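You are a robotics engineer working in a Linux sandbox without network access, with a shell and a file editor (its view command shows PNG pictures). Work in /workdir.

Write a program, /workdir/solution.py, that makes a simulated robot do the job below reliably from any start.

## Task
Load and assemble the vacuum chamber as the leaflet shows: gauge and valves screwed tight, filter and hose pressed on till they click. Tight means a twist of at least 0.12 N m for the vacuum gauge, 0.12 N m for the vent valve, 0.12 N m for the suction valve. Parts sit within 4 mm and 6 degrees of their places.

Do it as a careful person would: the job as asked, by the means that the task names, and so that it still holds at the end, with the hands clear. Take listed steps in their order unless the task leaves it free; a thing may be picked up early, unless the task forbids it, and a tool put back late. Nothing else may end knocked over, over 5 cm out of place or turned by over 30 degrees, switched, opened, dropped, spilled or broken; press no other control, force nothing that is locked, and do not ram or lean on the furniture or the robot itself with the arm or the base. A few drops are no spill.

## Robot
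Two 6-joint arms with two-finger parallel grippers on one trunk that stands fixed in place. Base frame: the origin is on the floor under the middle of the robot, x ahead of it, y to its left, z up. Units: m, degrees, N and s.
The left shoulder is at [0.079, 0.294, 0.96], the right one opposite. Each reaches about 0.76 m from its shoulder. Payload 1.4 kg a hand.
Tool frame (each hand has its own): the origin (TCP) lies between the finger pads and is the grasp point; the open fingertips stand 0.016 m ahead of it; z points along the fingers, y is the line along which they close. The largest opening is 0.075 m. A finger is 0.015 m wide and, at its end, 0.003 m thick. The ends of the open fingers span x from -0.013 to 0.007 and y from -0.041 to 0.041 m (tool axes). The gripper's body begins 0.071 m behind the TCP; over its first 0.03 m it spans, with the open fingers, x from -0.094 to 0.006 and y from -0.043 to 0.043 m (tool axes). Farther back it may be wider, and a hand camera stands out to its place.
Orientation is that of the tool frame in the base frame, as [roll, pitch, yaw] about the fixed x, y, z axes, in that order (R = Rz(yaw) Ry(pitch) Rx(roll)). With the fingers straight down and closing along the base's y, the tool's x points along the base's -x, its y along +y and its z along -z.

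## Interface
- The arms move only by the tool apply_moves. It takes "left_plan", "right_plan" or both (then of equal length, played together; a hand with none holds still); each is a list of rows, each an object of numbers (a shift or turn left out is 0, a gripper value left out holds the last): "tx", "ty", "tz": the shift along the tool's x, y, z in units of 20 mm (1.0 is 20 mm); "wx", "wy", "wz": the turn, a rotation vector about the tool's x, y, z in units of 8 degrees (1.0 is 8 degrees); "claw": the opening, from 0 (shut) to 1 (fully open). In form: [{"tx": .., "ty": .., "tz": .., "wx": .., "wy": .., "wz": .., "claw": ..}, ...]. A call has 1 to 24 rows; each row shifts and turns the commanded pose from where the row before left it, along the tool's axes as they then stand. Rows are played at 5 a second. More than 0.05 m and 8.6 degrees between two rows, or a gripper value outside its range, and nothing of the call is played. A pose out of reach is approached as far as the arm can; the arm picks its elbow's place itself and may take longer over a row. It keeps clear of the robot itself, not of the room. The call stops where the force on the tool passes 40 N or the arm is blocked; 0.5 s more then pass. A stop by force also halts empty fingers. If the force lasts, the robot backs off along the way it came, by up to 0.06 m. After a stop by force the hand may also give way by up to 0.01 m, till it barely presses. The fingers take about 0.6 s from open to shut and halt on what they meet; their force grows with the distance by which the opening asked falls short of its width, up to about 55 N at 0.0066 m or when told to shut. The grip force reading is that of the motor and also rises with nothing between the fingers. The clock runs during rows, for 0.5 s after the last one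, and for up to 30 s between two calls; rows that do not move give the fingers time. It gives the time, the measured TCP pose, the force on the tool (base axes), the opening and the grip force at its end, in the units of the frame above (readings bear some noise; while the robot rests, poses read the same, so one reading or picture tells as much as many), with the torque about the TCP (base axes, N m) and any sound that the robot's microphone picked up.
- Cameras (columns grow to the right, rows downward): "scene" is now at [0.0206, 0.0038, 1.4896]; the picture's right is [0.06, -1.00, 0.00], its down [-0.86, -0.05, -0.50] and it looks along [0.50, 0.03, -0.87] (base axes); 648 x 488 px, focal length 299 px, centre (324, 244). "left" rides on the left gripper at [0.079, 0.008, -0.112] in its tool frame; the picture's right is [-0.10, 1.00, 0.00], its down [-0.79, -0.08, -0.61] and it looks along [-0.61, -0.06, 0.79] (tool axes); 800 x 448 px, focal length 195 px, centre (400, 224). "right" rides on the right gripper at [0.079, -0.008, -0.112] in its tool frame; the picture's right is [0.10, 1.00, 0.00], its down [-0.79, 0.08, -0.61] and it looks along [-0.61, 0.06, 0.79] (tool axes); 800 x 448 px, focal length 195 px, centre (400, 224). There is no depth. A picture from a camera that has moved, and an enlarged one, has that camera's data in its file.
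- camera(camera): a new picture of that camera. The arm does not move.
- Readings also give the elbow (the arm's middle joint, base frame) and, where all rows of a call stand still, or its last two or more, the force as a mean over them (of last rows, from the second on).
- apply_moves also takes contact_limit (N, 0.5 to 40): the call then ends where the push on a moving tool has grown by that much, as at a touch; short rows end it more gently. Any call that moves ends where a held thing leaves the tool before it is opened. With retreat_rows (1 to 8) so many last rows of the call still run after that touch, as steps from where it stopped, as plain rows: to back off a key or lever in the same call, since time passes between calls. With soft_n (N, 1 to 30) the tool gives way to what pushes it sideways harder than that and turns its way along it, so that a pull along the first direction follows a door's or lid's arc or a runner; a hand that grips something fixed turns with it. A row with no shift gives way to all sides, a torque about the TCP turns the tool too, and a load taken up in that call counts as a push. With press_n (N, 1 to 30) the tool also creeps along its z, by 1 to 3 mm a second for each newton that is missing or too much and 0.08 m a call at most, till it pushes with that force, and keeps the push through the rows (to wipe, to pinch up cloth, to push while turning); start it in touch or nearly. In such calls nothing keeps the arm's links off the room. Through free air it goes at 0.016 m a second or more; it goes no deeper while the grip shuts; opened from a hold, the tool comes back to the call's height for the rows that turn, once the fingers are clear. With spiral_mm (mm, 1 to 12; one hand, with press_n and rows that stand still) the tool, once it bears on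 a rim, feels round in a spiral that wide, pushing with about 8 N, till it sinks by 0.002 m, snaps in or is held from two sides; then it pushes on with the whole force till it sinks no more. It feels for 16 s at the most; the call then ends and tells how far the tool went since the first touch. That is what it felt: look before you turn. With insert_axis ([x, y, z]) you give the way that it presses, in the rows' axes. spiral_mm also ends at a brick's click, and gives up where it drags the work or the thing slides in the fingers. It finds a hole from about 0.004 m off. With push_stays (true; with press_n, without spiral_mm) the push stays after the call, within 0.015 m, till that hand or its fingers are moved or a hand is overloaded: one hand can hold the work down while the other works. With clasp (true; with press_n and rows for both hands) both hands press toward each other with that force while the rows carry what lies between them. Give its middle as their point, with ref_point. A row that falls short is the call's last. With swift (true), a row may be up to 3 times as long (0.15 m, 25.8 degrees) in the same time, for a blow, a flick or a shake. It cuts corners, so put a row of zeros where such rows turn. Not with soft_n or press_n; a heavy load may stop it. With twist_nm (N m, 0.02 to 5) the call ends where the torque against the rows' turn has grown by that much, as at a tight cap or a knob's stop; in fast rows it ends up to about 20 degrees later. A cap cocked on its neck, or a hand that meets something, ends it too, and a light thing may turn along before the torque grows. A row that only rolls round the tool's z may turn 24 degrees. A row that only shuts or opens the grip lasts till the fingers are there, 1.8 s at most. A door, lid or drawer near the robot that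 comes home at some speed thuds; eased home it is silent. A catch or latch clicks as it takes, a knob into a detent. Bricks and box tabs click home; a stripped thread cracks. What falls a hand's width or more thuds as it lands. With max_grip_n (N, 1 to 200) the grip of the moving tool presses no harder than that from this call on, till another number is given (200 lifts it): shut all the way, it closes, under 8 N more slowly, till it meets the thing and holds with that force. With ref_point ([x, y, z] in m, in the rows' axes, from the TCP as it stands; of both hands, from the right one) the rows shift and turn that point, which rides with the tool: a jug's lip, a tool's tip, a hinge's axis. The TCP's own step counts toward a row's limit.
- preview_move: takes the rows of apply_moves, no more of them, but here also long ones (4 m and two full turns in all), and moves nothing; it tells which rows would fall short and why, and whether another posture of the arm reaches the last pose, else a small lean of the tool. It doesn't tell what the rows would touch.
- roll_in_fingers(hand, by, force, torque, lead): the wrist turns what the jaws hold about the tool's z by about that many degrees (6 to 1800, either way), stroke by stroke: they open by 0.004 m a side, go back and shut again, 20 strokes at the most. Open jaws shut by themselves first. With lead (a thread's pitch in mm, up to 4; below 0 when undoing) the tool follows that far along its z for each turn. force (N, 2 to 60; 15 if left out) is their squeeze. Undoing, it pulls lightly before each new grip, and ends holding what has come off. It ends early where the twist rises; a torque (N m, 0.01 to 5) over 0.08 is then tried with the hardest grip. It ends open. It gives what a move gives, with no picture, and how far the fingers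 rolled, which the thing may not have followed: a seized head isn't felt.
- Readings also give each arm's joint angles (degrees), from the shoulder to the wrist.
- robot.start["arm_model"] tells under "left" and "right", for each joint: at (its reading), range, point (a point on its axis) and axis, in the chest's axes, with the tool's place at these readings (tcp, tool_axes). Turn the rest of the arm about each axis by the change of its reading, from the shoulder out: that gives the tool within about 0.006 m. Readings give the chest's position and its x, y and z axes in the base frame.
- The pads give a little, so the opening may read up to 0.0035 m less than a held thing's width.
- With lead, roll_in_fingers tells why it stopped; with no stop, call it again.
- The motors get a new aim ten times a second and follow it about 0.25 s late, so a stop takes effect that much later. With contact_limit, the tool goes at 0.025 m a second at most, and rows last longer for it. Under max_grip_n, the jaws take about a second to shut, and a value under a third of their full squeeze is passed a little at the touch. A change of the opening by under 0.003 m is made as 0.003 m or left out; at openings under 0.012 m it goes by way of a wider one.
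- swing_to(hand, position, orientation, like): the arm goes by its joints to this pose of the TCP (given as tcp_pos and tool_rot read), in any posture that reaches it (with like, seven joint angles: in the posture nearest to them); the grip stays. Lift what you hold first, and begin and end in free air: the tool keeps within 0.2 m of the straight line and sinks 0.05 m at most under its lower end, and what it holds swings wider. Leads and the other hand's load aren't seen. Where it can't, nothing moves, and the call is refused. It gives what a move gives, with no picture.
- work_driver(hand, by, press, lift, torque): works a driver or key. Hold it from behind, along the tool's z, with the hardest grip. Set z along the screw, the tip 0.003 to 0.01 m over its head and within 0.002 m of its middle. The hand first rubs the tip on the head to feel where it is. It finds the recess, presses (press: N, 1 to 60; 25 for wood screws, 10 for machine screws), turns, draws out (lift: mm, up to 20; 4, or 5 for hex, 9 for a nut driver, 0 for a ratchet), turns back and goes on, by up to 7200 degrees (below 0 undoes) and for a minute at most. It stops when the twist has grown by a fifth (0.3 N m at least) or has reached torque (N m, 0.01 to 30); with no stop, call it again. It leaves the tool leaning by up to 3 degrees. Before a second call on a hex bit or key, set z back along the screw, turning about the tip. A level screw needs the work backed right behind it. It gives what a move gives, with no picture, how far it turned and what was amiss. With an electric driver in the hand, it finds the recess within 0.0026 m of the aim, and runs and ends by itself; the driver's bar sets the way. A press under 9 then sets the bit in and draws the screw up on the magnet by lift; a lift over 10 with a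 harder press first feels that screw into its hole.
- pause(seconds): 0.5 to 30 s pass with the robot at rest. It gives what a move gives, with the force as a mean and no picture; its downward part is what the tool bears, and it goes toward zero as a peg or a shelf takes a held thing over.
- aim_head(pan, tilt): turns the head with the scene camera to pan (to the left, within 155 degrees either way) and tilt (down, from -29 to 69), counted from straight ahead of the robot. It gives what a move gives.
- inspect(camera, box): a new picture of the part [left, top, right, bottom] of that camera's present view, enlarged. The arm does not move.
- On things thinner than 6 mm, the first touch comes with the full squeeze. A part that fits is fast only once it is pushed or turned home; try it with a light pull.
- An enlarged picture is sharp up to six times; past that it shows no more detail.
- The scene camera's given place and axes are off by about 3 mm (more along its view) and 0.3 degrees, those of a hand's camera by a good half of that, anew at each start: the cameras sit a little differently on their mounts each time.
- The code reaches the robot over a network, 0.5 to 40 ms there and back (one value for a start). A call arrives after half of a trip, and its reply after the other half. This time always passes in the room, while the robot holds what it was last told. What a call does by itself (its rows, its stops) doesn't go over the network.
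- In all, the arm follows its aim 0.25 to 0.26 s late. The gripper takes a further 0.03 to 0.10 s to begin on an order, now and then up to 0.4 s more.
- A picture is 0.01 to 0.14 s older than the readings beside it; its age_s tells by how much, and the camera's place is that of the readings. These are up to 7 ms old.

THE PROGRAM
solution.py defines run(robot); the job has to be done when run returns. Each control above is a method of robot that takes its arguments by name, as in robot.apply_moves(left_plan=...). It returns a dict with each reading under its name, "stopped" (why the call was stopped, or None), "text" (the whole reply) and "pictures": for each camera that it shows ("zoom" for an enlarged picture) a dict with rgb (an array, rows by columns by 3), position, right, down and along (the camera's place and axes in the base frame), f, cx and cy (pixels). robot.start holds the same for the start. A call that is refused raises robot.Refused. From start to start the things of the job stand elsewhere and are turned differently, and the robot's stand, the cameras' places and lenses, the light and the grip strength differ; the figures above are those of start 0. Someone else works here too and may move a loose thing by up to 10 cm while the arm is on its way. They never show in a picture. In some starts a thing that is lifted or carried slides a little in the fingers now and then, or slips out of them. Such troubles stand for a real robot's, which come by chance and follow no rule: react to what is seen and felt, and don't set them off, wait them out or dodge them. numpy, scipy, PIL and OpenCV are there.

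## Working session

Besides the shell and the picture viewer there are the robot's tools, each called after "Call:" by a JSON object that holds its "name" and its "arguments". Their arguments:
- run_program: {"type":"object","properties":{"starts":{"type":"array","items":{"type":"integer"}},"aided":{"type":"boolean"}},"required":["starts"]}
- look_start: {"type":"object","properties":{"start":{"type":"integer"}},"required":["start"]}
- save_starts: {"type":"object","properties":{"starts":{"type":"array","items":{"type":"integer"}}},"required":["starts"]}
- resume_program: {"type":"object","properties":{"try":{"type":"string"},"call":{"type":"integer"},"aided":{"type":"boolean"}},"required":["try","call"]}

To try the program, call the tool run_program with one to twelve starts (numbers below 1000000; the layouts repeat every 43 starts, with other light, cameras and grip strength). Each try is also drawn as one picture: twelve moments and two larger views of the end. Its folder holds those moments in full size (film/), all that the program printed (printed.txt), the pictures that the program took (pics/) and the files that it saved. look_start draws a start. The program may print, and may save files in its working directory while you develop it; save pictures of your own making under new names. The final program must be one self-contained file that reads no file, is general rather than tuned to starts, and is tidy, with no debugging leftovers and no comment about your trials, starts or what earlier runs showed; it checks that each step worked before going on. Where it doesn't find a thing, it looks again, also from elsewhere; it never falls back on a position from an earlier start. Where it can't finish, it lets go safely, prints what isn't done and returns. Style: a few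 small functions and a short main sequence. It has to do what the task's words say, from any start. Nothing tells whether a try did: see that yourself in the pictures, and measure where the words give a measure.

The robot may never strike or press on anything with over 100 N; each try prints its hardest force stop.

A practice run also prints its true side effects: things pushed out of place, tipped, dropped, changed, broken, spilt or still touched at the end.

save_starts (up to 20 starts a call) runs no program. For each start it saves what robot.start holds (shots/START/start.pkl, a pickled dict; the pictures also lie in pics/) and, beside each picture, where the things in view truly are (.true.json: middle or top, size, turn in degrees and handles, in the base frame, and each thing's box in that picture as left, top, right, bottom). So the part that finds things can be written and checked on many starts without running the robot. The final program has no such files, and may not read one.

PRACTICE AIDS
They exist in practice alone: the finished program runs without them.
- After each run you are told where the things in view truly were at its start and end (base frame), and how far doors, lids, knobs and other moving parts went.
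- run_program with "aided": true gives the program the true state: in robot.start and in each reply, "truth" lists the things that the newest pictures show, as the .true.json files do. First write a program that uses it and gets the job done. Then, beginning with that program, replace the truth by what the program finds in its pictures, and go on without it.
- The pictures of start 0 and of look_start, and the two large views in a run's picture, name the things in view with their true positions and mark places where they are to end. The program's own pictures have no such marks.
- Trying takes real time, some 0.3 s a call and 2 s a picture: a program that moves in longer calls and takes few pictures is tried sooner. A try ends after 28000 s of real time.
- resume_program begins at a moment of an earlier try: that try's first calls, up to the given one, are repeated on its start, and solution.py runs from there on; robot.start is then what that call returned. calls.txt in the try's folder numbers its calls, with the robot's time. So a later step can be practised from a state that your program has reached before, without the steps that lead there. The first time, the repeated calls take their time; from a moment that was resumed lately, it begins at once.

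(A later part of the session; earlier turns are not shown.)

```bash
cd /workdir && cat src/j_steps.py src/k_main.py
```

```text
# ---------------------------------------------------------------- the steps of the leaflet

FULL_THREAD = 3 * 360
STEADY = 6


def under_hose(bench, middle, radius):
    return int((np.linalg.norm(bench.hose.points[:, :2] - middle[:2], axis=1) < radius).sum())


def draw_out(bench, part):
    """Draws a flat part out from under the hose."""
    obstacles, goals = bench.obstacles(part, bench.table, bench.hose), []
    for way, distance in product(range(0, 360, 15), np.arange(0.06, 0.25, 0.03)):
        stations = [shifted(part.T, heading(way) * step) for step in np.linspace(0.02, distance, 6)]
        on_bench = bench.area.find_simplex(stations[-1][:2, 3]) >= 0
        if on_bench and min(clearance(carry(T, part.skin), 0, obstacles) for T in stations) > 0.004:
            crossed = sum(under_hose(bench, T[:3, 3], 0.09) for T in stations) * distance
            goals.append((stations[-1], crossed / 100 + under_hose(bench, stations[-1][:3, 3], 0.115) / 20 + 4 * distance))

    grasp, goal = approach(bench, part, lambda options: best_move(bench, options, goals))
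    pick(bench, grasp, 0.006)
    arm = grasp.arm
    arm.line(shifted(goal, 0.006 * UP) @ inv(arm.held), 0.008)
    arm.line(shifted(goal, -0.002 * UP) @ inv(arm.held), 0.003)
    let_go(arm)


def lift_hose_off(bench, part):
    """Takes the hose by a piece beside a part, and lays it down farther off."""
    away = heading(70 * np.sign(part.p[1] - bench.parts['pot'].p[1]))
    inmost = bench.hose.points[bench.hose.tree.query(part.p)[1]]
    piece = Part('hose', [Round('blue', (-4, 4), 4)], [], rests=(90,))
    for point in bench.hose.spaced(inmost, 0, 0.12):
        piece.T = frame(p=flat(point) + (TABLE + 0.004) * UP)
        goals = [(shifted(piece.T, away * (far - (point - part.p) @ away)), abs(far - 0.14) * 20) for far in (0.12, 0.14, 0.16)]
        if move := best_move(bench, snatches(bench, piece, piece.p), goals):
            return move_roughly(bench, *move, 0.05 if length(flat(inmost - part.p)) > 0.06 else 0.11)
    raise Trouble(f'no hand can take the hose off the {part.name}')


def uncover(bench, part, means):
    for _ in range(3):
        if under_hose(bench, part.p, part.corners[:, 0].max() - 0.004) < 10:
            return
        means(bench, part)
        survey(bench)
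        look_for(bench, part)


def load_carrier(bench, carrier):
    uncover(bench, carrier, lift_hose_off)
    seat(bench, carrier, bench.parts['pot'], [(spun(at(0, 0, 6), spin), 0) for spin in (0, 180)])


def load_cup(bench, cup):
    carrier = bench.parts['carrier']
    free = [ring for ring in (at(42.1, 0, 3.8), at(-42.1, 0, 3.8))
            if not any(part.base is carrier and gap(part.T, carrier.T @ ring)[0] < 0.03 for part in bench.known())]
    seat(bench, cup, carrier, [offset for ring in free for offset in any_turn(ring)])


def fit_gasket(bench, gasket):
    uncover(bench, gasket, draw_out)
    seat(bench, gasket, bench.parts['pot'], any_turn(at(0, 0, 74.5)))


def close_lid(bench, lid):
    gasket, pot = bench.parts['gasket'], bench.parts['pot']
    seat(bench, lid, gasket, [(spun(at(0, 0, 8.5), bearing(pot.T[:3, 0]) - bearing(gasket.T[:3, 0])), 0)])


def stud_of(part, height):
    return at(*PORTS[STUDS[part.name]][:2], height)


def swing(arm, T, first, last, press=0.0, **options):
    """Turns the tool about the vertical, from so many degrees clockwise of the pose T to so many."""
    angles = np.linspace(first, last, int(abs(last - first) / 7.8) + 2)
    return arm.play(arm.aims_along([yawed(T, -a) for a in angles], press), **options)


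def stand_on(bench, part, lid, offsets):
    """Stands a fitting on its stud or nipple, with a bit of a turn to help it down; gives the arm, which still holds it."""
    arm, offset = bring(bench, part, lid, offsets)
    for _ in range(4):
        place = lid.T @ offset
        arm.line(shifted(place, -0.002 * UP) @ inv(arm.held), 0.002)
        turns = (spun(place, -spin) @ inv(arm.held) for spin in range(0, 11 if part.spare else 41, 5))
        poses = list(takewhile(lambda T: joint_room(arm.posture(T)) > 2 and crowding(arm, T, arm.width, bench.obstacles(part)) < 1, turns))
        poses = [arm.tool, *(poses or [arm.tool])]
        arm.play(arm.aims_along(poses, 3))
        arm.relax()
        if part.clicked:
            return arm
        inspect_load(bench, arm)
        inspect_chamber(bench, arm, lid)
        miss = carry(inv(lid.T @ offset), part.p)
        if length(miss[:2]) < 0.007 and miss[2] < (0.0035 if length(miss[:2]) < 0.0025 else 0.001):
            return arm
        arm.play(arm.aims_along(poses[::-1]))
        arm.rise(0.02)
        line_up(bench, arm, lid, offset)
    raise Trouble(f'the {part.name} does not find its place on the lid')


def wind(arm, start, sweep, loose):
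    """One stroke: in one go as far as the fitting is surely loose, then by steps. Gives the turn, and whether the fitting came to a stand."""
    def gone():
        return (bearing(start[:3, 1]) - bearing(arm.tool[:3, 1]) + 30) % 360 - 30

    arm.line(start, press=STEADY)
    if loose > 10 and swing(arm, start, 0, min(loose, sweep), STEADY, twist_nm=0.45):
        arm.line(yawed(start, -gone()), press=STEADY)
    while (before := gone()) < sweep - 4:
        swing(arm, start, before, before + 5, STEADY)
        if gone() - before < 2.3:
            return gone(), True
    return gone(), False


def stands(bench, arm, part, height, slack):
    """Whether a fitting is seen on its stud, no more than slack (m) over this height."""
    lid = bench.parts['lid']
    part.T = lid.T @ stud_of(part, height)
    spin_to_fit(arm.look(part.hull), part, bench.blockers(part))
    with suppress(Trouble):
        return sits(bench, arm, part, lid, inv(lid.T) @ part.T, (0.006, slack, 7))


def tighten(bench, part, lid):
    """Screws a fitting down, stroke by stroke, till it holds against the wrist; gives the arm."""
    stud, opening = stud_of(part, 23), (part.holds[0][2] + 20) / 1000
    planned = (lid.T @ stud)[:3, 3]
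    arm, first, sweep = best_stroke(bench, part, planned)
    park(bench, *(other for other in bench.arms if other is not arm))
    travel(bench, arm, arm.raised(first, 0.05), opening)
    if not part.turned and not stands(bench, arm, part, 25.5, 0.007):
        part.base = None
        raise Trouble(f'the {part.name} does not stand on its stud')
    for k in range(6 * 360 // sweep):
        start = shifted(first, (lid.T @ stud)[:3, 3] - planned)
        if k:
            arm.nudge_to(start)
        else:
            arm.creep(arm.raised(start, 0.04), 0.0015)
            arm.line(start, 0.006)
        arm.grip(0, 45)
        if arm.width < 0.015:
            part.base = None
            raise Trouble(f'the {part.name} has left its stud')
        gone, halted = wind(arm, start, sweep, 0.86 * FULL_THREAD - part.turned)
        part.turned += gone
        arm.relax()
        arm.grip(opening)
        if halted and (part.turned > 0.8 * FULL_THREAD or gone < 5):
            return arm
        swing(arm, start, gone, 0)
        inspect_chamber(bench, arm, lid)
    raise Trouble(f'the {part.name} does not get tight')


def true_up(bench, lid):
    """Turns the lid back by its knob if it has crept round."""
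    def askew():
        return wrap(bearing(lid.T[:3, 0]) - bearing(bench.parts['pot'].T[:3, 0]))

    if abs(askew()) > 3.5 and grasps(bench, lid):
        arm = take_hold(bench, lid)
        for _ in range(4):
            if abs(askew()) > 1.2:
                arm.line(yawed(lid.T, -askew() - 2 * np.sign(askew())) @ inv(arm.held))
                arm.relax()
                inspect_load(bench, arm)
        let_go(arm, 0.06)
        lid.T = frame(turn(UP, bearing(lid.T[:3, 0])), carry(lid.base.T, 0.0085 * UP))
        inspect_chamber(bench, arm, lid)


def make_fast(bench, arm, part, height):
    """Notes how a fitting on its seat is turned; from then on it is a piece of the lid."""
    lid = bench.parts['lid']
    part.T = lid.T @ spun(stud_of(part, height), bearing((inv(lid.T) @ part.T)[:3, 0]))
    if len(part.spins) > 1:
        spin_to_fit(arm.look(part.hull), part, bench.blockers(part))
    lid.absorb(part)


def screw_on(bench, part):
    lid = bench.parts['lid']
    if part.base is None:
        let_go(stand_on(bench, part, lid, any_turn(stud_of(part, 25.5))))
        part.base, part.turned = lid, 0
    if part.T is not None:
        arm = tighten(bench, part, lid)
        arm.rise(0.05)
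        if not stands(bench, arm, part, 20.7, 0.004):
            raise Trouble(f'the {part.name} is not down on its seat')
        make_fast(bench, arm, part, 20.7)
    true_up(bench, lid)


def push_home(arm, lid):
    """Presses the fitting in the hand down, harder and harder, till it clicks."""
    part = arm.load
    home = frame(turn(UP, bearing(part.T[:3, 0])), (lid.T @ stud_of(part, 61.4))[:3, 3]) @ inv(arm.held)
    for press in range(3, 28, 4):
        if part.clicked or arm.line(home, 0.003, press) or length(flat(arm.tool[:3, 3] - home[:3, 3])) > 0.007 or gap(arm.tool, home)[1] > 6:
            break
    let_go(arm, 0.09)


def press_on(bench, part):
    lid = bench.parts['lid']
    offsets = any_turn(stud_of(part, 69.5))
    if part.spare:
        offsets = [(offset, abs(wrap(bearing(offset[:3, 0]) - 110)) / 60) for offset, _ in offsets]
    for k in range(3):
        if not part.clicked:
            arm = take_hold(bench, part) if k else stand_on(bench, part, lid, offsets)
            push_home(arm, lid)
            if part.clicked:
                make_fast(bench, arm, part, 61.4)
    if not part.clicked:
        raise Trouble(f'the {part.name} does not click home')
    true_up(bench, lid)
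# ---------------------------------------------------------------- the job

STAGES = [(load_carrier, ['carrier']), (load_cup, ['first cup', 'second cup']), (fit_gasket, ['gasket']), (close_lid, ['lid']),
          (screw_on, ['gauge', 'suction valve', 'vent valve']), (press_on, ['filter', 'coupler'])]


def put_back(bench, arm):
    """Sets the part in the hand down where it came from or, with no way there, on what is under it."""
    with suppress(Trouble):
        arm.rise(0.03)
        travel(bench, arm, arm.raised(arm.load.origin @ inv(arm.held), 0.035))
    if arm.load:
        drop = carry(arm.tool @ arm.held, arm.load.corners)[:, 2].min() - TABLE + 0.003
        depths = takewhile(lambda depth: joint_room(arm.posture(shifted(arm.tool, -depth * UP))) > 0, np.arange(0, drop + 0.004, 0.004))
        arm.line(shifted(arm.tool, -max(depths, default=0) * UP), 0.004, contact_limit=8)


def clear_hands(bench):
    """Puts down what a hand still holds, and takes the hands away."""
    for arm in bench.arms:
        with suppress(Trouble):
            if arm.load and arm.width > 0.004 and not arm.load.clicked:
                put_back(bench, arm)
        with suppress(Trouble):
            if arm.load or arm.tool[2, 3] < TABLE + 0.2:
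                let_go(arm, 0.06)
    for arm in bench.arms:
        with suppress(Trouble):
            park(bench, arm)


def attempt(bench, step, part):
    pot, lid = bench.parts['pot'], bench.parts['lid']
    look_for(bench, pot)
    if part.name in STUDS and not lid.base:
        attempt(bench, close_lid, lid)
    look_for(bench, part)
    try:
        step(bench, part)
    except OutOfReach:
        if not part.level and not part.base:
            shift_aside(bench, part)
        raise


def do_stage(bench, step, names, undone):
    """Does a step for each of its parts; after a mishap it looks at everything anew, and the part goes to the end of the line."""
    line = list(names)
    for _ in range(5 + 4 * len(names)):
        name = line.pop(0)
        try:
            attempt(bench, step, bench.parts[name])
            undone.remove(name)
        except (Trouble, bench.robot.Refused) as trouble:
            print(trouble)
            line.append(name)
            clear_hands(bench)
            survey(bench)
        if not line:
            return
    raise Trouble('too many mishaps')


def run(robot):
    bench, undone = Bench(robot), [name for _, names in STAGES for name in names]
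    try:
        robot.aim_head(pan=0, tilt=60)
        survey(bench)
        for arm in bench.arms:
            calibrate(bench, arm)
        for step, names in STAGES:
            if step in (screw_on, fit_gasket):
                survey(bench)
            do_stage(bench, step, names, undone)
    except (Trouble, robot.Refused) as trouble:
        print(f'{trouble}; not done: {", ".join(undone)}')
    clear_hands(bench)
```

```bash
cd /workdir && cat src/e_parts.py src/h_find.py
```

```text
# ---------------------------------------------------------------- the parts (measures in millimetres, z up from the foot)

TABLE = 0.74
PORTS = {'black': (0, 56, 3.6), 'blue': (-48.5, -28, 5.3), 'red': (48.5, -28, 4.3)}
STUDS = {'gauge': 'black', 'suction valve': 'blue', 'coupler': 'blue', 'vent valve': 'red', 'filter': 'red'}
SIDEWAYS = frame(turn([0, 1, 0], 90))
LEVEL = range(-30, 41, 10)
ANY_PITCH = range(-180, 180, 10)
PROPPED = (25, 45, 135, 155)


class Part(Body):
    """A thing on the bench.

    marks: patches to find it by, each (colour, height, inner radius, outer radius, how far from its middle)
    holds: where to pinch it, each (distance from the axis, height, width)
    rests: the tilts at which it may lie; spins: the turns about its axis that can be told apart
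    hover: the heights over its place to which it is brought, and at which it is lined up
    spare: a piece that the fingers must keep off; base: the part that it has been mounted on
    score, sharp: how well it fitted, and how well its edges agreed with, the picture in which it was last seen (0 to 1)
    """

    def __init__(self, name, solids, marks, holds=(), squeeze=45, rests=(0,), spins=(0,), hover=(30, 8), spare=None):
        super().__init__(None, solids)
        self.name, self.marks, self.holds, self.squeeze, self.hover = name, marks, holds, squeeze, np.array(hover) / 1000
        self.rests, self.spins, self.spare, self.base, self.origin = rests, spins, spare, None, None
        self.score, self.sharp, self.turned, self.clicked = 0, 0, 0, False
        self.level, self.colours = rests == (0,), sorted({solid.colour for solid in solids} - {'grey'})
        self.skin = np.vstack([solid.skin(0.015) for solid in solids])

    def pinched(self, pose, width):
        """Whether fingers at this pose in the part's frame would shut on the piece that has to be spared."""
        return self.spare is not None and self.spare.distance(carry(pose, gripper(round(width))[1])).min() < 0.002

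    def absorb(self, fitting):
        """Makes a fitting that is fast on this part a piece of it."""
        self.shape(self.solids + [solid.moved(inv(self.T) @ fitting.T) for solid in fitting.solids])
        fitting.T, fitting.base = None, self


def valve(name, colour, nut):
    solids = [hexagon('brass', 0, 10.6, nut), Round(colour, (10.6, 15.3), nut / 2 + 0.1), hexagon('brass', 15.3, 40.7, 21.1, 30),
              Round('grey', (40.7, 51.2), 3.55), Round('grey', (51.2, 53.8), (3.55, 2.5)), box(colour, (11.4, 14.2), (-4.1, 4.1), (17.4, 38.7))]
    return Part(name, solids, [('brass', 12, 0, 11, 12)], [(0, z, 24) for z in (30, 22, 37, 8)], rests=(91, 0, 65, 115), spins=range(0, 360, 15))


def cup(name):
    solids = [Round('grey', (1.4, 6), 18.8), Round('grey', (6, 57), (18.3, 22), (17, 20.9)), Round('grey', (57, 57.8), 23.25, 20.9),
              Round('white', (57.8, 58), 23.25, 20.9), Round('purple', (40.3, 40.4), 19.7)]
    return Part(name, solids, [('purple', 40, 0, 17, 12)], [(0, 50, 43), (0, 56, 45), (0, 61, 46), (0, 65, 46)], squeeze=10, hover=(95, 18))


def kit():
    pot = [Round('grey', (5.5, 6), 80), Round('grey', (6, 83.8), 80, 76.9), Round('grey', (83.8, 85), (80, 78.5), 76.9)]
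    carrier = [Round('green', (1.5, 3.8), 75.1), Round('green', (3.8, 65.8), 7.7), Round('green', (65.8, 68), (7.7, 6))]
    carrier += [Round('green', (3.8, 13), 22, 20.2, at(x, 0)) for x in (-42.1, 42.1)]
    gasket = [Round('red', (0, 10.5), 86.6, 82), Round('red', (10.5, 14), 86.6, 73.9), Round('red', (14, 15), 86.6, (73.9, 74.7))]
    lid = [Round('grey', (6, 17), (85.8, 85.3)), Round('black', (17, 39.5), 12), Round('black', (39.5, 41), (12, 10.8))]
    for colour, (x, y, stud) in PORTS.items():
        lid += [Round(colour, (17, 20.7), 14.8, place=at(x, y)), Round('brass', (20.7, 27.8), stud, place=at(x, y))]
    gauge = [hexagon('brass', 0, 11, 20.1), hexagon('brass', 11, 19, 16.4), Round('brass', (19, 30.1), 6.7), Round('black', (30.1, 46.2), 23.95),
             Round('black', (46.2, 47.7), (23.95, 22.3)), Round('white', (47.7, 48), 22.25)]
    air_filter = [Round('black', (0, 12.7), 8.8, bore=3.8), Round('tan', (12.7, 29.1), 8.8), Round('tan', (29.1, 33.6), (8.8, 6.1))]
    barb = at(0, 0, 21.5) @ SIDEWAYS
    coupler = [Round('grey', (0, 13.1), 11, bore=4.4), Round('blue', (13.1, 29.3), 11), Round('blue', (29.3, 32.5), (11, 9)),
               Round('brass', (10, 17), 3.8, place=barb), Round('blue', (17, 26), 3.9, place=barb)]
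    holder = [box('wood', (-135, 135), (-30, 30), (0, 15))]
    pump = [Round('blue', (-74, 18), 44, place=at(0, 0, 58) @ SIDEWAYS), box('grey', (18, 70), (-38, 38), (10, 100)),
            box('black', (-62, 74), (-45, 45), (0, 10)), box('black', (-55, 50), (-7, 7), (122, 137))]
    leaflet = [box('white', (-210, 210), (0, 4), (0, 297)).moved(frame(turn([1, 0, 0], -27)))]
    return [Part('carrier', carrier, [('green', 4, 0, 70, 15)], [(0, 57, 15.4)], squeeze=55, spins=range(0, 180, 6), hover=(105, 87)),
            Part('gasket', gasket, [('red', 12, 73, 88, 12)], [(80, 10, 13)], squeeze=25, hover=(50, 16)),
            Part('pump', pump, [('blue', 70, 0, 38, 60)], spins=range(0, 360, 10)),
            Part('leaflet', leaflet, [('white', 80, 0, 80, 200)], spins=range(-130, -49, 4)), cup('first cup'), cup('second cup'),
            Part('lid', lid, [('blue', 20, 6, 15, 70), ('red', 20, 6, 15, 70)], [(0, 29, 25)], squeeze=55, spins=range(0, 360, 6), hover=(45, 12)),
            Part('pot', pot, [('edge', 85, 76, 82, 0)], spins=(-90,)),
            Part('holder', holder, [('wood', 15, 0, 28, 130)], spins=range(0, 180, 3)),
            Part('gauge', gauge, [('white', 48, 0, 20, 14), ('brass', 15, 0, 9, 26), ('black', 20, 0, 20, 20)], [(0, 38, 48)],
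                 rests=(68, 0, 180, 153), spins=range(0, 60, 15)),
            valve('suction valve', 'blue', 20.3), valve('vent valve', 'red', 19.7),
            Part('filter', air_filter, [('tan', 9, 0, 9, 10), ('black', 9, 0, 7, 16)], [(0, z, 17.6) for z in (20, 15, 25, 7)], rests=(92, 0, 65, 115),
                 hover=(37, 20)),
            Part('coupler', coupler, [('blue', 12, 0, 10, 12)], [(0, z, 22) for z in (22, 10, 6.5, 4)], rests=(90, 0), spins=range(0, 360, 15),
                 hover=(37, 20), spare=Round('blue', (10, 45), 4.5, place=barb))]
# ---------------------------------------------------------------- finding the parts

CELL = 0.002
CLEAR = 0.42
PERCHES = {'carrier': [6], 'first cup': [10], 'second cup': [10], 'gasket': [74.5], 'lid': [83], 'filter': [100, 150], 'coupler': [100, 150]}


def likeness(picture, pixels, colours):
    """For each of these colours, how much each of a grid of pixels looks like it (0 to 1)."""
    seen, maps = picture.inside(pixels, 1), picture.sample(pixels) - picture.cast
    grey = seen & (np.abs(maps[..., 1:]) < 0.12).all(-1)
    maps[..., 0] = np.clip(maps[..., 0] - np.median(maps[grey, 0] if grey.any() else maps[..., 0]), -0.65, 0.75)

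    def like(colour):
        if colour == 'edge':
            return np.tanh(8 * np.hypot(*np.gradient(maps[..., 0])))
        mean, width = np.float32(COLOURS[colour])
        return np.exp(-0.5 * (((maps - mean) / width) ** 2).sum(-1))
    return {colour: like(colour) * seen for colour in colours}


def square(middle, pitch, half):
    return middle + pitch * np.stack(np.meshgrid(*[np.arange(-half, half + 1)] * 2), -1)


def plan_view(picture, z, colour):
    """The points of a grid over the bench at that height, and how much each looks like this colour."""
    points = np.stack(np.meshgrid(np.arange(0.12, 0.86, CELL), np.arange(-0.64, 0.74, CELL), [z], indexing='ij'), -1)[:, :, 0]
    small = picture.reduced(picture.on_level(picture.size / 2, z), 1.6 / CELL)
    return points, likeness(small, small.project(points), [colour])[colour]


def unblocked(picture, points, blockers):
    """Which of these points are seen with none of the blockers on the line of sight."""
    rays = unit(points - picture.camera.p).reshape(-1, 3)
    return np.all([np.ones(len(rays), bool), *(body.hit(picture.camera.p, rays)[0] > 8 for body in blockers)], 0).reshape(points.shape[:-1])


def patches(picture, mark, floor, blockers):
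    """Where the picture shows patches like this mark, the clearest first."""
    colour, height, inner, outer, _ = mark
    points, like = plan_view(picture, floor + height / 1000, colour)
    n = int((outer + 12) / 1000 / CELL)
    r = np.hypot(*np.mgrid[-n:n + 1, -n:n + 1]) * CELL * 1000
    within, around = (r >= inner) & (r <= outer), (r > outer + 3) & (r < outer + 12)
    response = cv2.filter2D(like, -1, within / within.sum() - 0.5 * around / around.sum(), borderType=cv2.BORDER_CONSTANT)
    peaks = (response == ndimage.maximum_filter(response, min(n, 20) - 2)) & (response > 0.06)
    points = points[peaks][np.argsort(-response[peaks])]
    return points[unblocked(picture, points, blockers)]


def trace(picture, part, T, grid):
    """For each colour of the part, which pixels of the grid would show it."""
    colours = Body(T, part.solids).hit(picture.camera.p, picture.rays(grid.reshape(-1, 2)))[1].reshape(*grid.shape[:2], 3)
    return {c: np.float32((colours == COLOURS[c][0]).all(-1)) for c in part.colours}


def paint(picture, part, T, grid):
    """A quicker trace for parts without hollows."""
    labels, eye = np.full(grid.shape[:2], 99, np.uint8), carry(inv(T), picture.camera.p)
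    for solid in part.solids if part.level else sorted(part.solids, key=lambda s: -length(s.corners.mean(0) - eye)):
        cells = (picture.project(carry(T, solid.corners)) - grid[0, 0]) / (grid[1, 1] - grid[0, 0])
        cv2.fillConvexPoly(labels, cv2.convexHull(np.int32(cells * 16)), list(COLOURS).index(solid.colour), shift=4)
    return {c: np.float32(labels == list(COLOURS).index(c)) for c in part.colours}


def match(picture, part, centre, turns, reach):
    """The pose within reach of centre, in one of these orientations, in which the part's colours match best."""
    cell = part.radius / 24
    picture = picture.reduced(centre, 2 / cell)
    middle, pitch, slack = picture.project(centre), cell * picture.scale(centre), int(reach / cell)
    like, grid = likeness(picture, square(middle, pitch, 30 + slack), part.colours), square(middle, pitch, 30)
    best, strict = (-np.inf, None), part.level and part.holds
    for R in turns:
        masks = (trace if len(turns) == 1 else paint)(picture, part, frame(R, centre - R @ part.pivot), grid)
        areas = [(cv2.matchTemplate(like[c], mask, cv2.TM_CCORR), mask.sum() + 1e-3) for c, mask in masks.items()]
        _, score, _, place = cv2.minMaxLoc(sum(n ** 0.3 * np.log(0.05 + np.abs(met) / n) if strict else met - 0.25 * n for met, n in areas))
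        if score > best[0]:
            best = score, frame(R, picture.on_level(middle + pitch * (np.array(place) - slack), centre[2]) - R @ part.pivot)
    return best[1]


def colour_share(picture, part, blockers):
    """How well the part's colours are seen where they should be (0 to 1); small patches count nearly as much as large ones."""
    picture = picture.reduced(part.middle, 60 / part.radius)
    grid = square(picture.project(part.middle), part.radius / 30 * picture.scale(part.middle), 36)
    like, rays = likeness(picture, grid, part.colours), picture.rays(grid.reshape(-1, 2))
    shown = np.all([picture.inside(grid).ravel(), *(body.hit(picture.camera.p, rays)[0] > length(part.middle - picture.camera.p) for body in blockers)], 0)
    masks = {c: (mask > 0) & shown.reshape(mask.shape) for c, mask in trace(picture, part, part.T, grid).items()}
    shares = [(np.log(0.05 + like[c][mask].mean()), mask.sum() ** 0.3) for c, mask in masks.items() if mask.sum() > 12]
    return float(np.exp(sum(s * w for s, w in shares) / sum(w for _, w in shares))) if shares else 0.7 * (not masks)


def resting_turns(part, tilts):
    """The orientations in which a part may lie, at these tilts."""
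    if part.level:
        return [turn(UP, spin) for spin in part.spins]
    return [turn(UP, yaw) @ turn([0, 1, 0], tilt) @ turn(UP, spin)
            for tilt in tilts for yaw in (range(0, 360, 15) if tilt % 180 else [0]) for spin in part.spins[::6]]


def spin_to_fit(picture, part, blockers=(), within=180):
    """Turns a part about its axis to where its edges agree best with the picture."""
    start, small = part.T, picture.reduced(part.middle, 60 / part.radius)

    def score(spin):
        part.T = spun(start, spin)
        outline = Outline(small, part, blockers)
        return (outline.agreement() - 0.3) * outline.weight.sum()
    spins = wrap(np.array(part.spins), len(part.spins) * part.spins.step)
    part.T = spun(start, max(spins[np.abs(spins) <= within], key=score))


def put_down(picture, part, floor, supports):
    """Slides a part along the line of sight to the lowest place over the floor where it is clear of the supports."""
    sight = part.middle - picture.camera.p
    part.T = shifted(part.T, sight / sight[2] * (floor - (part.p[2] if part.level else part.hull[:, 2].min())))
    while not part.level and clearance(carry(part.T, part.skin), 0, supports, 0) < -0.003:
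        part.T = shifted(part.T, sight / sight[2] * 0.002)


def doubt_of(part, sideways=5, height=3):
    return spread(12 if not part.level else 0.5 if part.p[2] < TABLE + 0.04 else 6, 12 if len(part.spins) > 1 or not part.level else 0, sideways, height)


def settle(picture, part, blockers, reach, within=180):
    """Fits a part that is no more than reach (mm) off to the picture; tells how well it fits (0 to 1)."""
    fit([picture], [part], {part: doubt_of(part, max(reach, 5))}, blockers, (reach, reach / 2))
    if part.holds and len(part.spins) > 1 and within:
        spin_to_fit(picture, part, blockers, within)
    fit([picture], [part], {part: doubt_of(part, 3, 2)}, blockers, (2, 1, 0.5) if picture.scale(part.middle) > 3000 else (2, 1))
    return (agreement(picture, part, blockers) * colour_share(picture, part, blockers)) ** 0.5


def try_at(picture, part, point, reach, floor, blockers, tilts):
    """Seeks a part, however it is turned, near this point; tells how well it fits."""
    centre = flat(point) + (floor + part.pivot[2]) * UP if part.level else picture.on_level(picture.project(point), floor + 0.014)
    turns = resting_turns(part, tilts)
    part.T = match(picture, part, centre, turns, reach) if part.colours else frame(turns[0], centre - part.pivot)
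    return settle(picture, part, blockers, max(3, 60 * part.radius)) if colour_share(picture, part, blockers) > 0.15 else 0.0


def overlap(picture, part, other):
    """Whether a sighting of a part is only the other part seen again."""
    if part.level:
        sight = unit(part.middle - picture.camera.p)
        return length(np.cross(sight, other.middle - picture.camera.p)) < 0.5 * max(part.radius, other.radius)
    return unblocked(picture, carry(part.T, part.skin), [other]).mean() < 0.35


def locate(picture, parts, others, floor=TABLE):
    """Seeks parts that lie at this height, apart from the others; the clearest sightings count first."""
    found = []
    for part in parts:
        for mark in part.marks:
            for point in patches(picture, mark, floor, others)[:4 if part.level else 10]:
                found.append((try_at(picture, part, point, mark[4] / 1000, floor, others, part.rests), part, part.T))
        part.T, part.score = None, 0
    for score, part, T in sorted(found, key=lambda sighting: -sighting[0]):
        if part.T is None and score > 0.25:
            part.T, part.score = T, score
            if any(overlap(picture, part, other) for other in others + parts if other is not part and other.T is not None):
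                part.T, part.score = None, 0


def scan(robot, name, camera=None):
    """A sharp picture of the bench, put together from enlarged pieces of a camera's view."""
    wide = Picture.of(robot.camera(camera=name)['pictures'][name])
    wide.camera = camera or wide.camera
    size, rgb = wide.size // 4, cv2.resize(wide.rgb, None, fx=4, fy=4, interpolation=cv2.INTER_LINEAR)
    pixels = wide.project([(x, y, TABLE) for x in np.arange(0.18, 0.75, 0.04) for y in np.arange(-0.56, 0.66, 0.04)])
    for left, top in (np.unique(pixels[wide.inside(pixels)] // size, axis=0) * size).astype(int).tolist():
        right, bottom = (size + (left, top)).tolist()
        piece = robot.inspect(camera=name, box=[left, top, right, bottom])['pictures']['zoom']['rgb']
        window = rgb[4 * top:4 * bottom, 4 * left:4 * right]
        window[:] = cv2.convertScaleAbs(cv2.resize(piece, window.shape[1::-1]), alpha=np.median(window) / max(np.median(piece), 1))
    bottom = int(np.clip(pixels[:, 1].max() + 30, 30, wide.size[1]))
    return Picture(rgb[:4 * bottom], 4 * wide.f, 4 * wide.centre + 1.5, wide.camera)


def perches(part):
    """The heights in and on the chamber at which a part may have been left."""
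    return [TABLE + height / 1000 for height in PERCHES.get(part.name, [100])]


def search(bench, picture, parts, heights=(TABLE,)):
    """Seeks these parts in a picture; each keeps its clearest sighting."""
    for floor, group in product(heights, [[part] for part in parts if part.level] + [[part for part in parts if not part.level]]):
        supports = [part for part in [bench.parts['holder'], *bench.chamber() * (floor > TABLE)] if part.T is not None and part not in group]
        former = [(part.score, part.T) for part in group]
        locate(picture, group, bench.known(*supports, *group), floor)
        for part, (score, T) in zip(group, former):
            if part.score > max(score, CLEAR * (floor > TABLE)):
                put_down(picture, part, floor, supports)
            else:
                part.score, part.T = score, T


def off_its_seat(picture, lid):
    """Whether the lid, as it has just been seen, lies beside the gasket's middle."""
    fits, gasket = [], Body(None, lid.base.solids)
    for gasket.T in (lid.base.T, frame(p=lid.p - 0.0085 * UP)):
        fit([picture], [gasket], {gasket: spread(0.3, 0, 5, 1)}, reaches=(6, 3, 1.5))
        fits.append((agreement(picture, gasket), length(flat(gasket.p - lid.p))))
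    return max(fits)[1] > 0.007


def follow_chamber(bench, picture):
    """Finds the chamber again, with all that is in and on it."""
    chamber, lid = bench.chamber(), bench.parts['lid']
    guide = next(bench.parts[name] for name in ('lid', 'gasket', 'pot') if bench.parts[name] in chamber)
    before, score = guide.T, guide.score
    locate(picture, [guide], [], before[2, 3])
    if guide is lid and lid.score > CLEAR and off_its_seat(picture, lid):
        lid.base = None
        return
    shift = flat(guide.p - before[:3, 3]) if guide.score > CLEAR else np.zeros(3)
    guide.T, guide.score = before, score
    for part in chamber if length(shift) > 0.005 else ():
        part.T = shifted(part.T, shift)
    for part in [part for part in chamber if part.level and len(part.spins) > 1][-1:] if length(shift) > 0.015 else ():
        before = part.T
        spin_to_fit(picture, part, chamber, 60)
        for other in chamber:
            other.T = other.T if other is part else part.T @ inv(before) @ other.T


def find_hose(bench, picture):
    """Notes where the hose runs, apart from its end at the coupler."""
    points, like = plan_view(picture, TABLE + 0.008, 'blue')
    blue = like > 0.3
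    points = points[ndimage.binary_opening(blue, np.ones((2, 2))) & ~ndimage.binary_dilation(ndimage.binary_opening(blue, np.ones((9, 9))), iterations=5)]
    points = points[unblocked(picture, points, [part for part in bench.known() if 'blue' in part.colours or part.name == 'leaflet'])]
    for part in bench.known():
        if 'blue' in part.colours and not part.level:
            points = points[np.linalg.norm(points - part.middle, axis=1) > 0.04]
    bench.hose = Cloud(points)


def front_of(picture, pot):
    """The bearing of the pot's label, if that is toward the robot, else of the robot."""
    bearings = np.arange(110, 250, 0.5)
    wall = np.array([[pot.p + 0.08 * heading(b) + z * UP for b in bearings] for z in np.arange(0.03, 0.056, 0.002)])
    yellow = ((picture.sample(picture.project(wall)) - picture.cast)[..., 2] > 0.3).mean(0)
    label = np.convolve(np.minimum(yellow, 0.5) - 0.25, np.ones(101), 'same')
    return bearings[label.argmax()] if label.max() > 12 else 180


def find_room(bench, picture):
    """Notes bare spots on the bench, among the things."""
    points, like = plan_view(picture, TABLE, 'edge')
    bare = ndimage.maximum_filter(ndimage.uniform_filter(like, 4), 31) < 0.45
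    places = [part.middle[:2] for part in bench.known() if part.score > CLEAR or part.level] + ([] if bench.area is None else list(bench.area.points))
    if len(places) < 4:
        raise Trouble('the parts are not seen')
    bench.area, spots = Delaunay(places), points[::18, ::18][bare[::18, ::18]]
    bench.spots = spots[(bench.area.find_simplex(spots[:, None, :2] + ring_points(0.02, 0, 4)[:, :2]) >= 0).all(1)]


def survey(bench):
    """Finds everything anew with the head's camera."""
    with suppress(Trouble):
        park(bench)
    picture, pot = scan(bench.robot, 'scene'), bench.parts['pot']
    for part in bench.known(*bench.chamber()):
        part.T, part.score = None, 0
    if pot.T is not None:
        follow_chamber(bench, picture)
    search(bench, picture, [part for part in bench.parts.values() if part.T is None and part.base is None])
    for part in bench.parts.values():
        if part.holds and not part.base and part.score < CLEAR:
            search(bench, picture, [part], perches(part))
    if bench.chamber() == [pot]:
        pot.T = frame(turn(UP, front_of(picture, pot) + 90), pot.p)
    find_hose(bench, picture)
    find_room(bench, picture)
    return picture


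def look_from(bench, arm, x, y):
    """A sharp picture of the bench from the camera of a hand, taken over this place."""
    park(bench, *(other for other in bench.arms if other is not arm))
    travel(bench, arm, tool_down([x, y * SIDE[arm.hand], TABLE + 0.23], 0, 20 + 150 * max(0, x - 0.45)))
    return scan(bench.robot, arm.hand, Body(arm.tool @ arm.eye))


def look_for(bench, part):
    """Seeks a part that has not been seen clearly, from nearer and from other sides, on the bench and on the chamber."""
    for (x, y), arm in product(((0.58, 0.2), (0.42, 0.42), (0.36, 0.12)), bench.arms):
        if part.score > CLEAR or part.base:
            break
        with suppress(Trouble):
            search(bench, look_from(bench, arm, x, y), [part], [TABLE, *perches(part)])
    if part.T is None:
        raise Trouble(f'the {part.name} is nowhere to be seen')
    part.score = max(part.score, CLEAR + 0.01)


def wrist_guess(arm, picture, parts, blockers):
    """Offsets of the wrist's joints that bring the parts' outlines near to the picture's edges."""
    outlines = [Outline(picture, part, blockers) for part in parts]
    points, normals, contrast = [np.vstack(x)[::3] for x in zip(*((o.points(), o.normals(), unit(o.contrast)) for o in outlines))]
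    coarse = picture.reduced(points.mean(0), picture.scale(points.mean(0)) / 3)

    def score(offsets):
        arm.set_errors(np.r_[0, 0, 0, offsets, np.zeros(9)])
        picture.camera.T = arm.tool @ arm.eye
        pixels = coarse.project(points)[None]
        return np.tanh(3 * ((coarse.sample(pixels + 0.6 * normals) - coarse.sample(pixels - 0.6 * normals))[0] * contrast).sum(1)).sum()
    score(max(product(np.arange(-6, 6.1, 1.2), repeat=3), key=score))


def calibrate(bench, arm):
    """Learns the arm's errors from how its camera sees the large parts."""
    parts, sightings, side = [part for part in bench.known() if part.level and (part.holds or part.name == 'pot')], [], -SIDE[arm.hand]

    def misfit(errors):
        arm.set_errors(errors * ERROR_SPREAD)
        misses = [errors]
        for q, read, points, seen in sightings:
            local = carry(inv(arm.corrected(q, read) @ arm.eye), points)
            misses.append(np.cross(local, unit(seen)).ravel() / 0.001 * (6 / len(points)) ** 0.5)
        return np.concatenate(misses)

    for x, y, yaw, pitch in ((0.42, 0.14, 25, 15), (0.42, 0.1, 95, 5), (0.45, 0.08, 35, 40), (0.42, 0.16, -50, 5)):
        travel(bench, arm, tool_down([x, -side * y, TABLE + 0.18], side * yaw, pitch))
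        picture, hand = arm.look(), arm.bodies()[:1]
        if not sightings:
            wrist_guess(arm, picture, parts, [*hand, *parts])
        fit([picture], parts, {picture.camera: spread(1, 1, 5, 5)}, arm.bodies()[:1], (10, 5, 2.5))
        outlines = [o for o in (Outline(picture, part, [*hand, *parts]) for part in parts) if o.agreement() > 0.4]
        if len(outlines) > 1:
            points = np.vstack([o.points()[::8] for o in outlines])
            sightings.append((arm.q, arm.read, points, carry(inv(picture.camera.T), points)))
            misfit(least_squares(misfit, arm.errors / ERROR_SPREAD, diff_step=1e-3, x_scale=1.0).x)
    if len(sightings) < 2:
        raise Trouble(f'the {arm.hand} camera does not see the parts')
    park(bench, arm)
```

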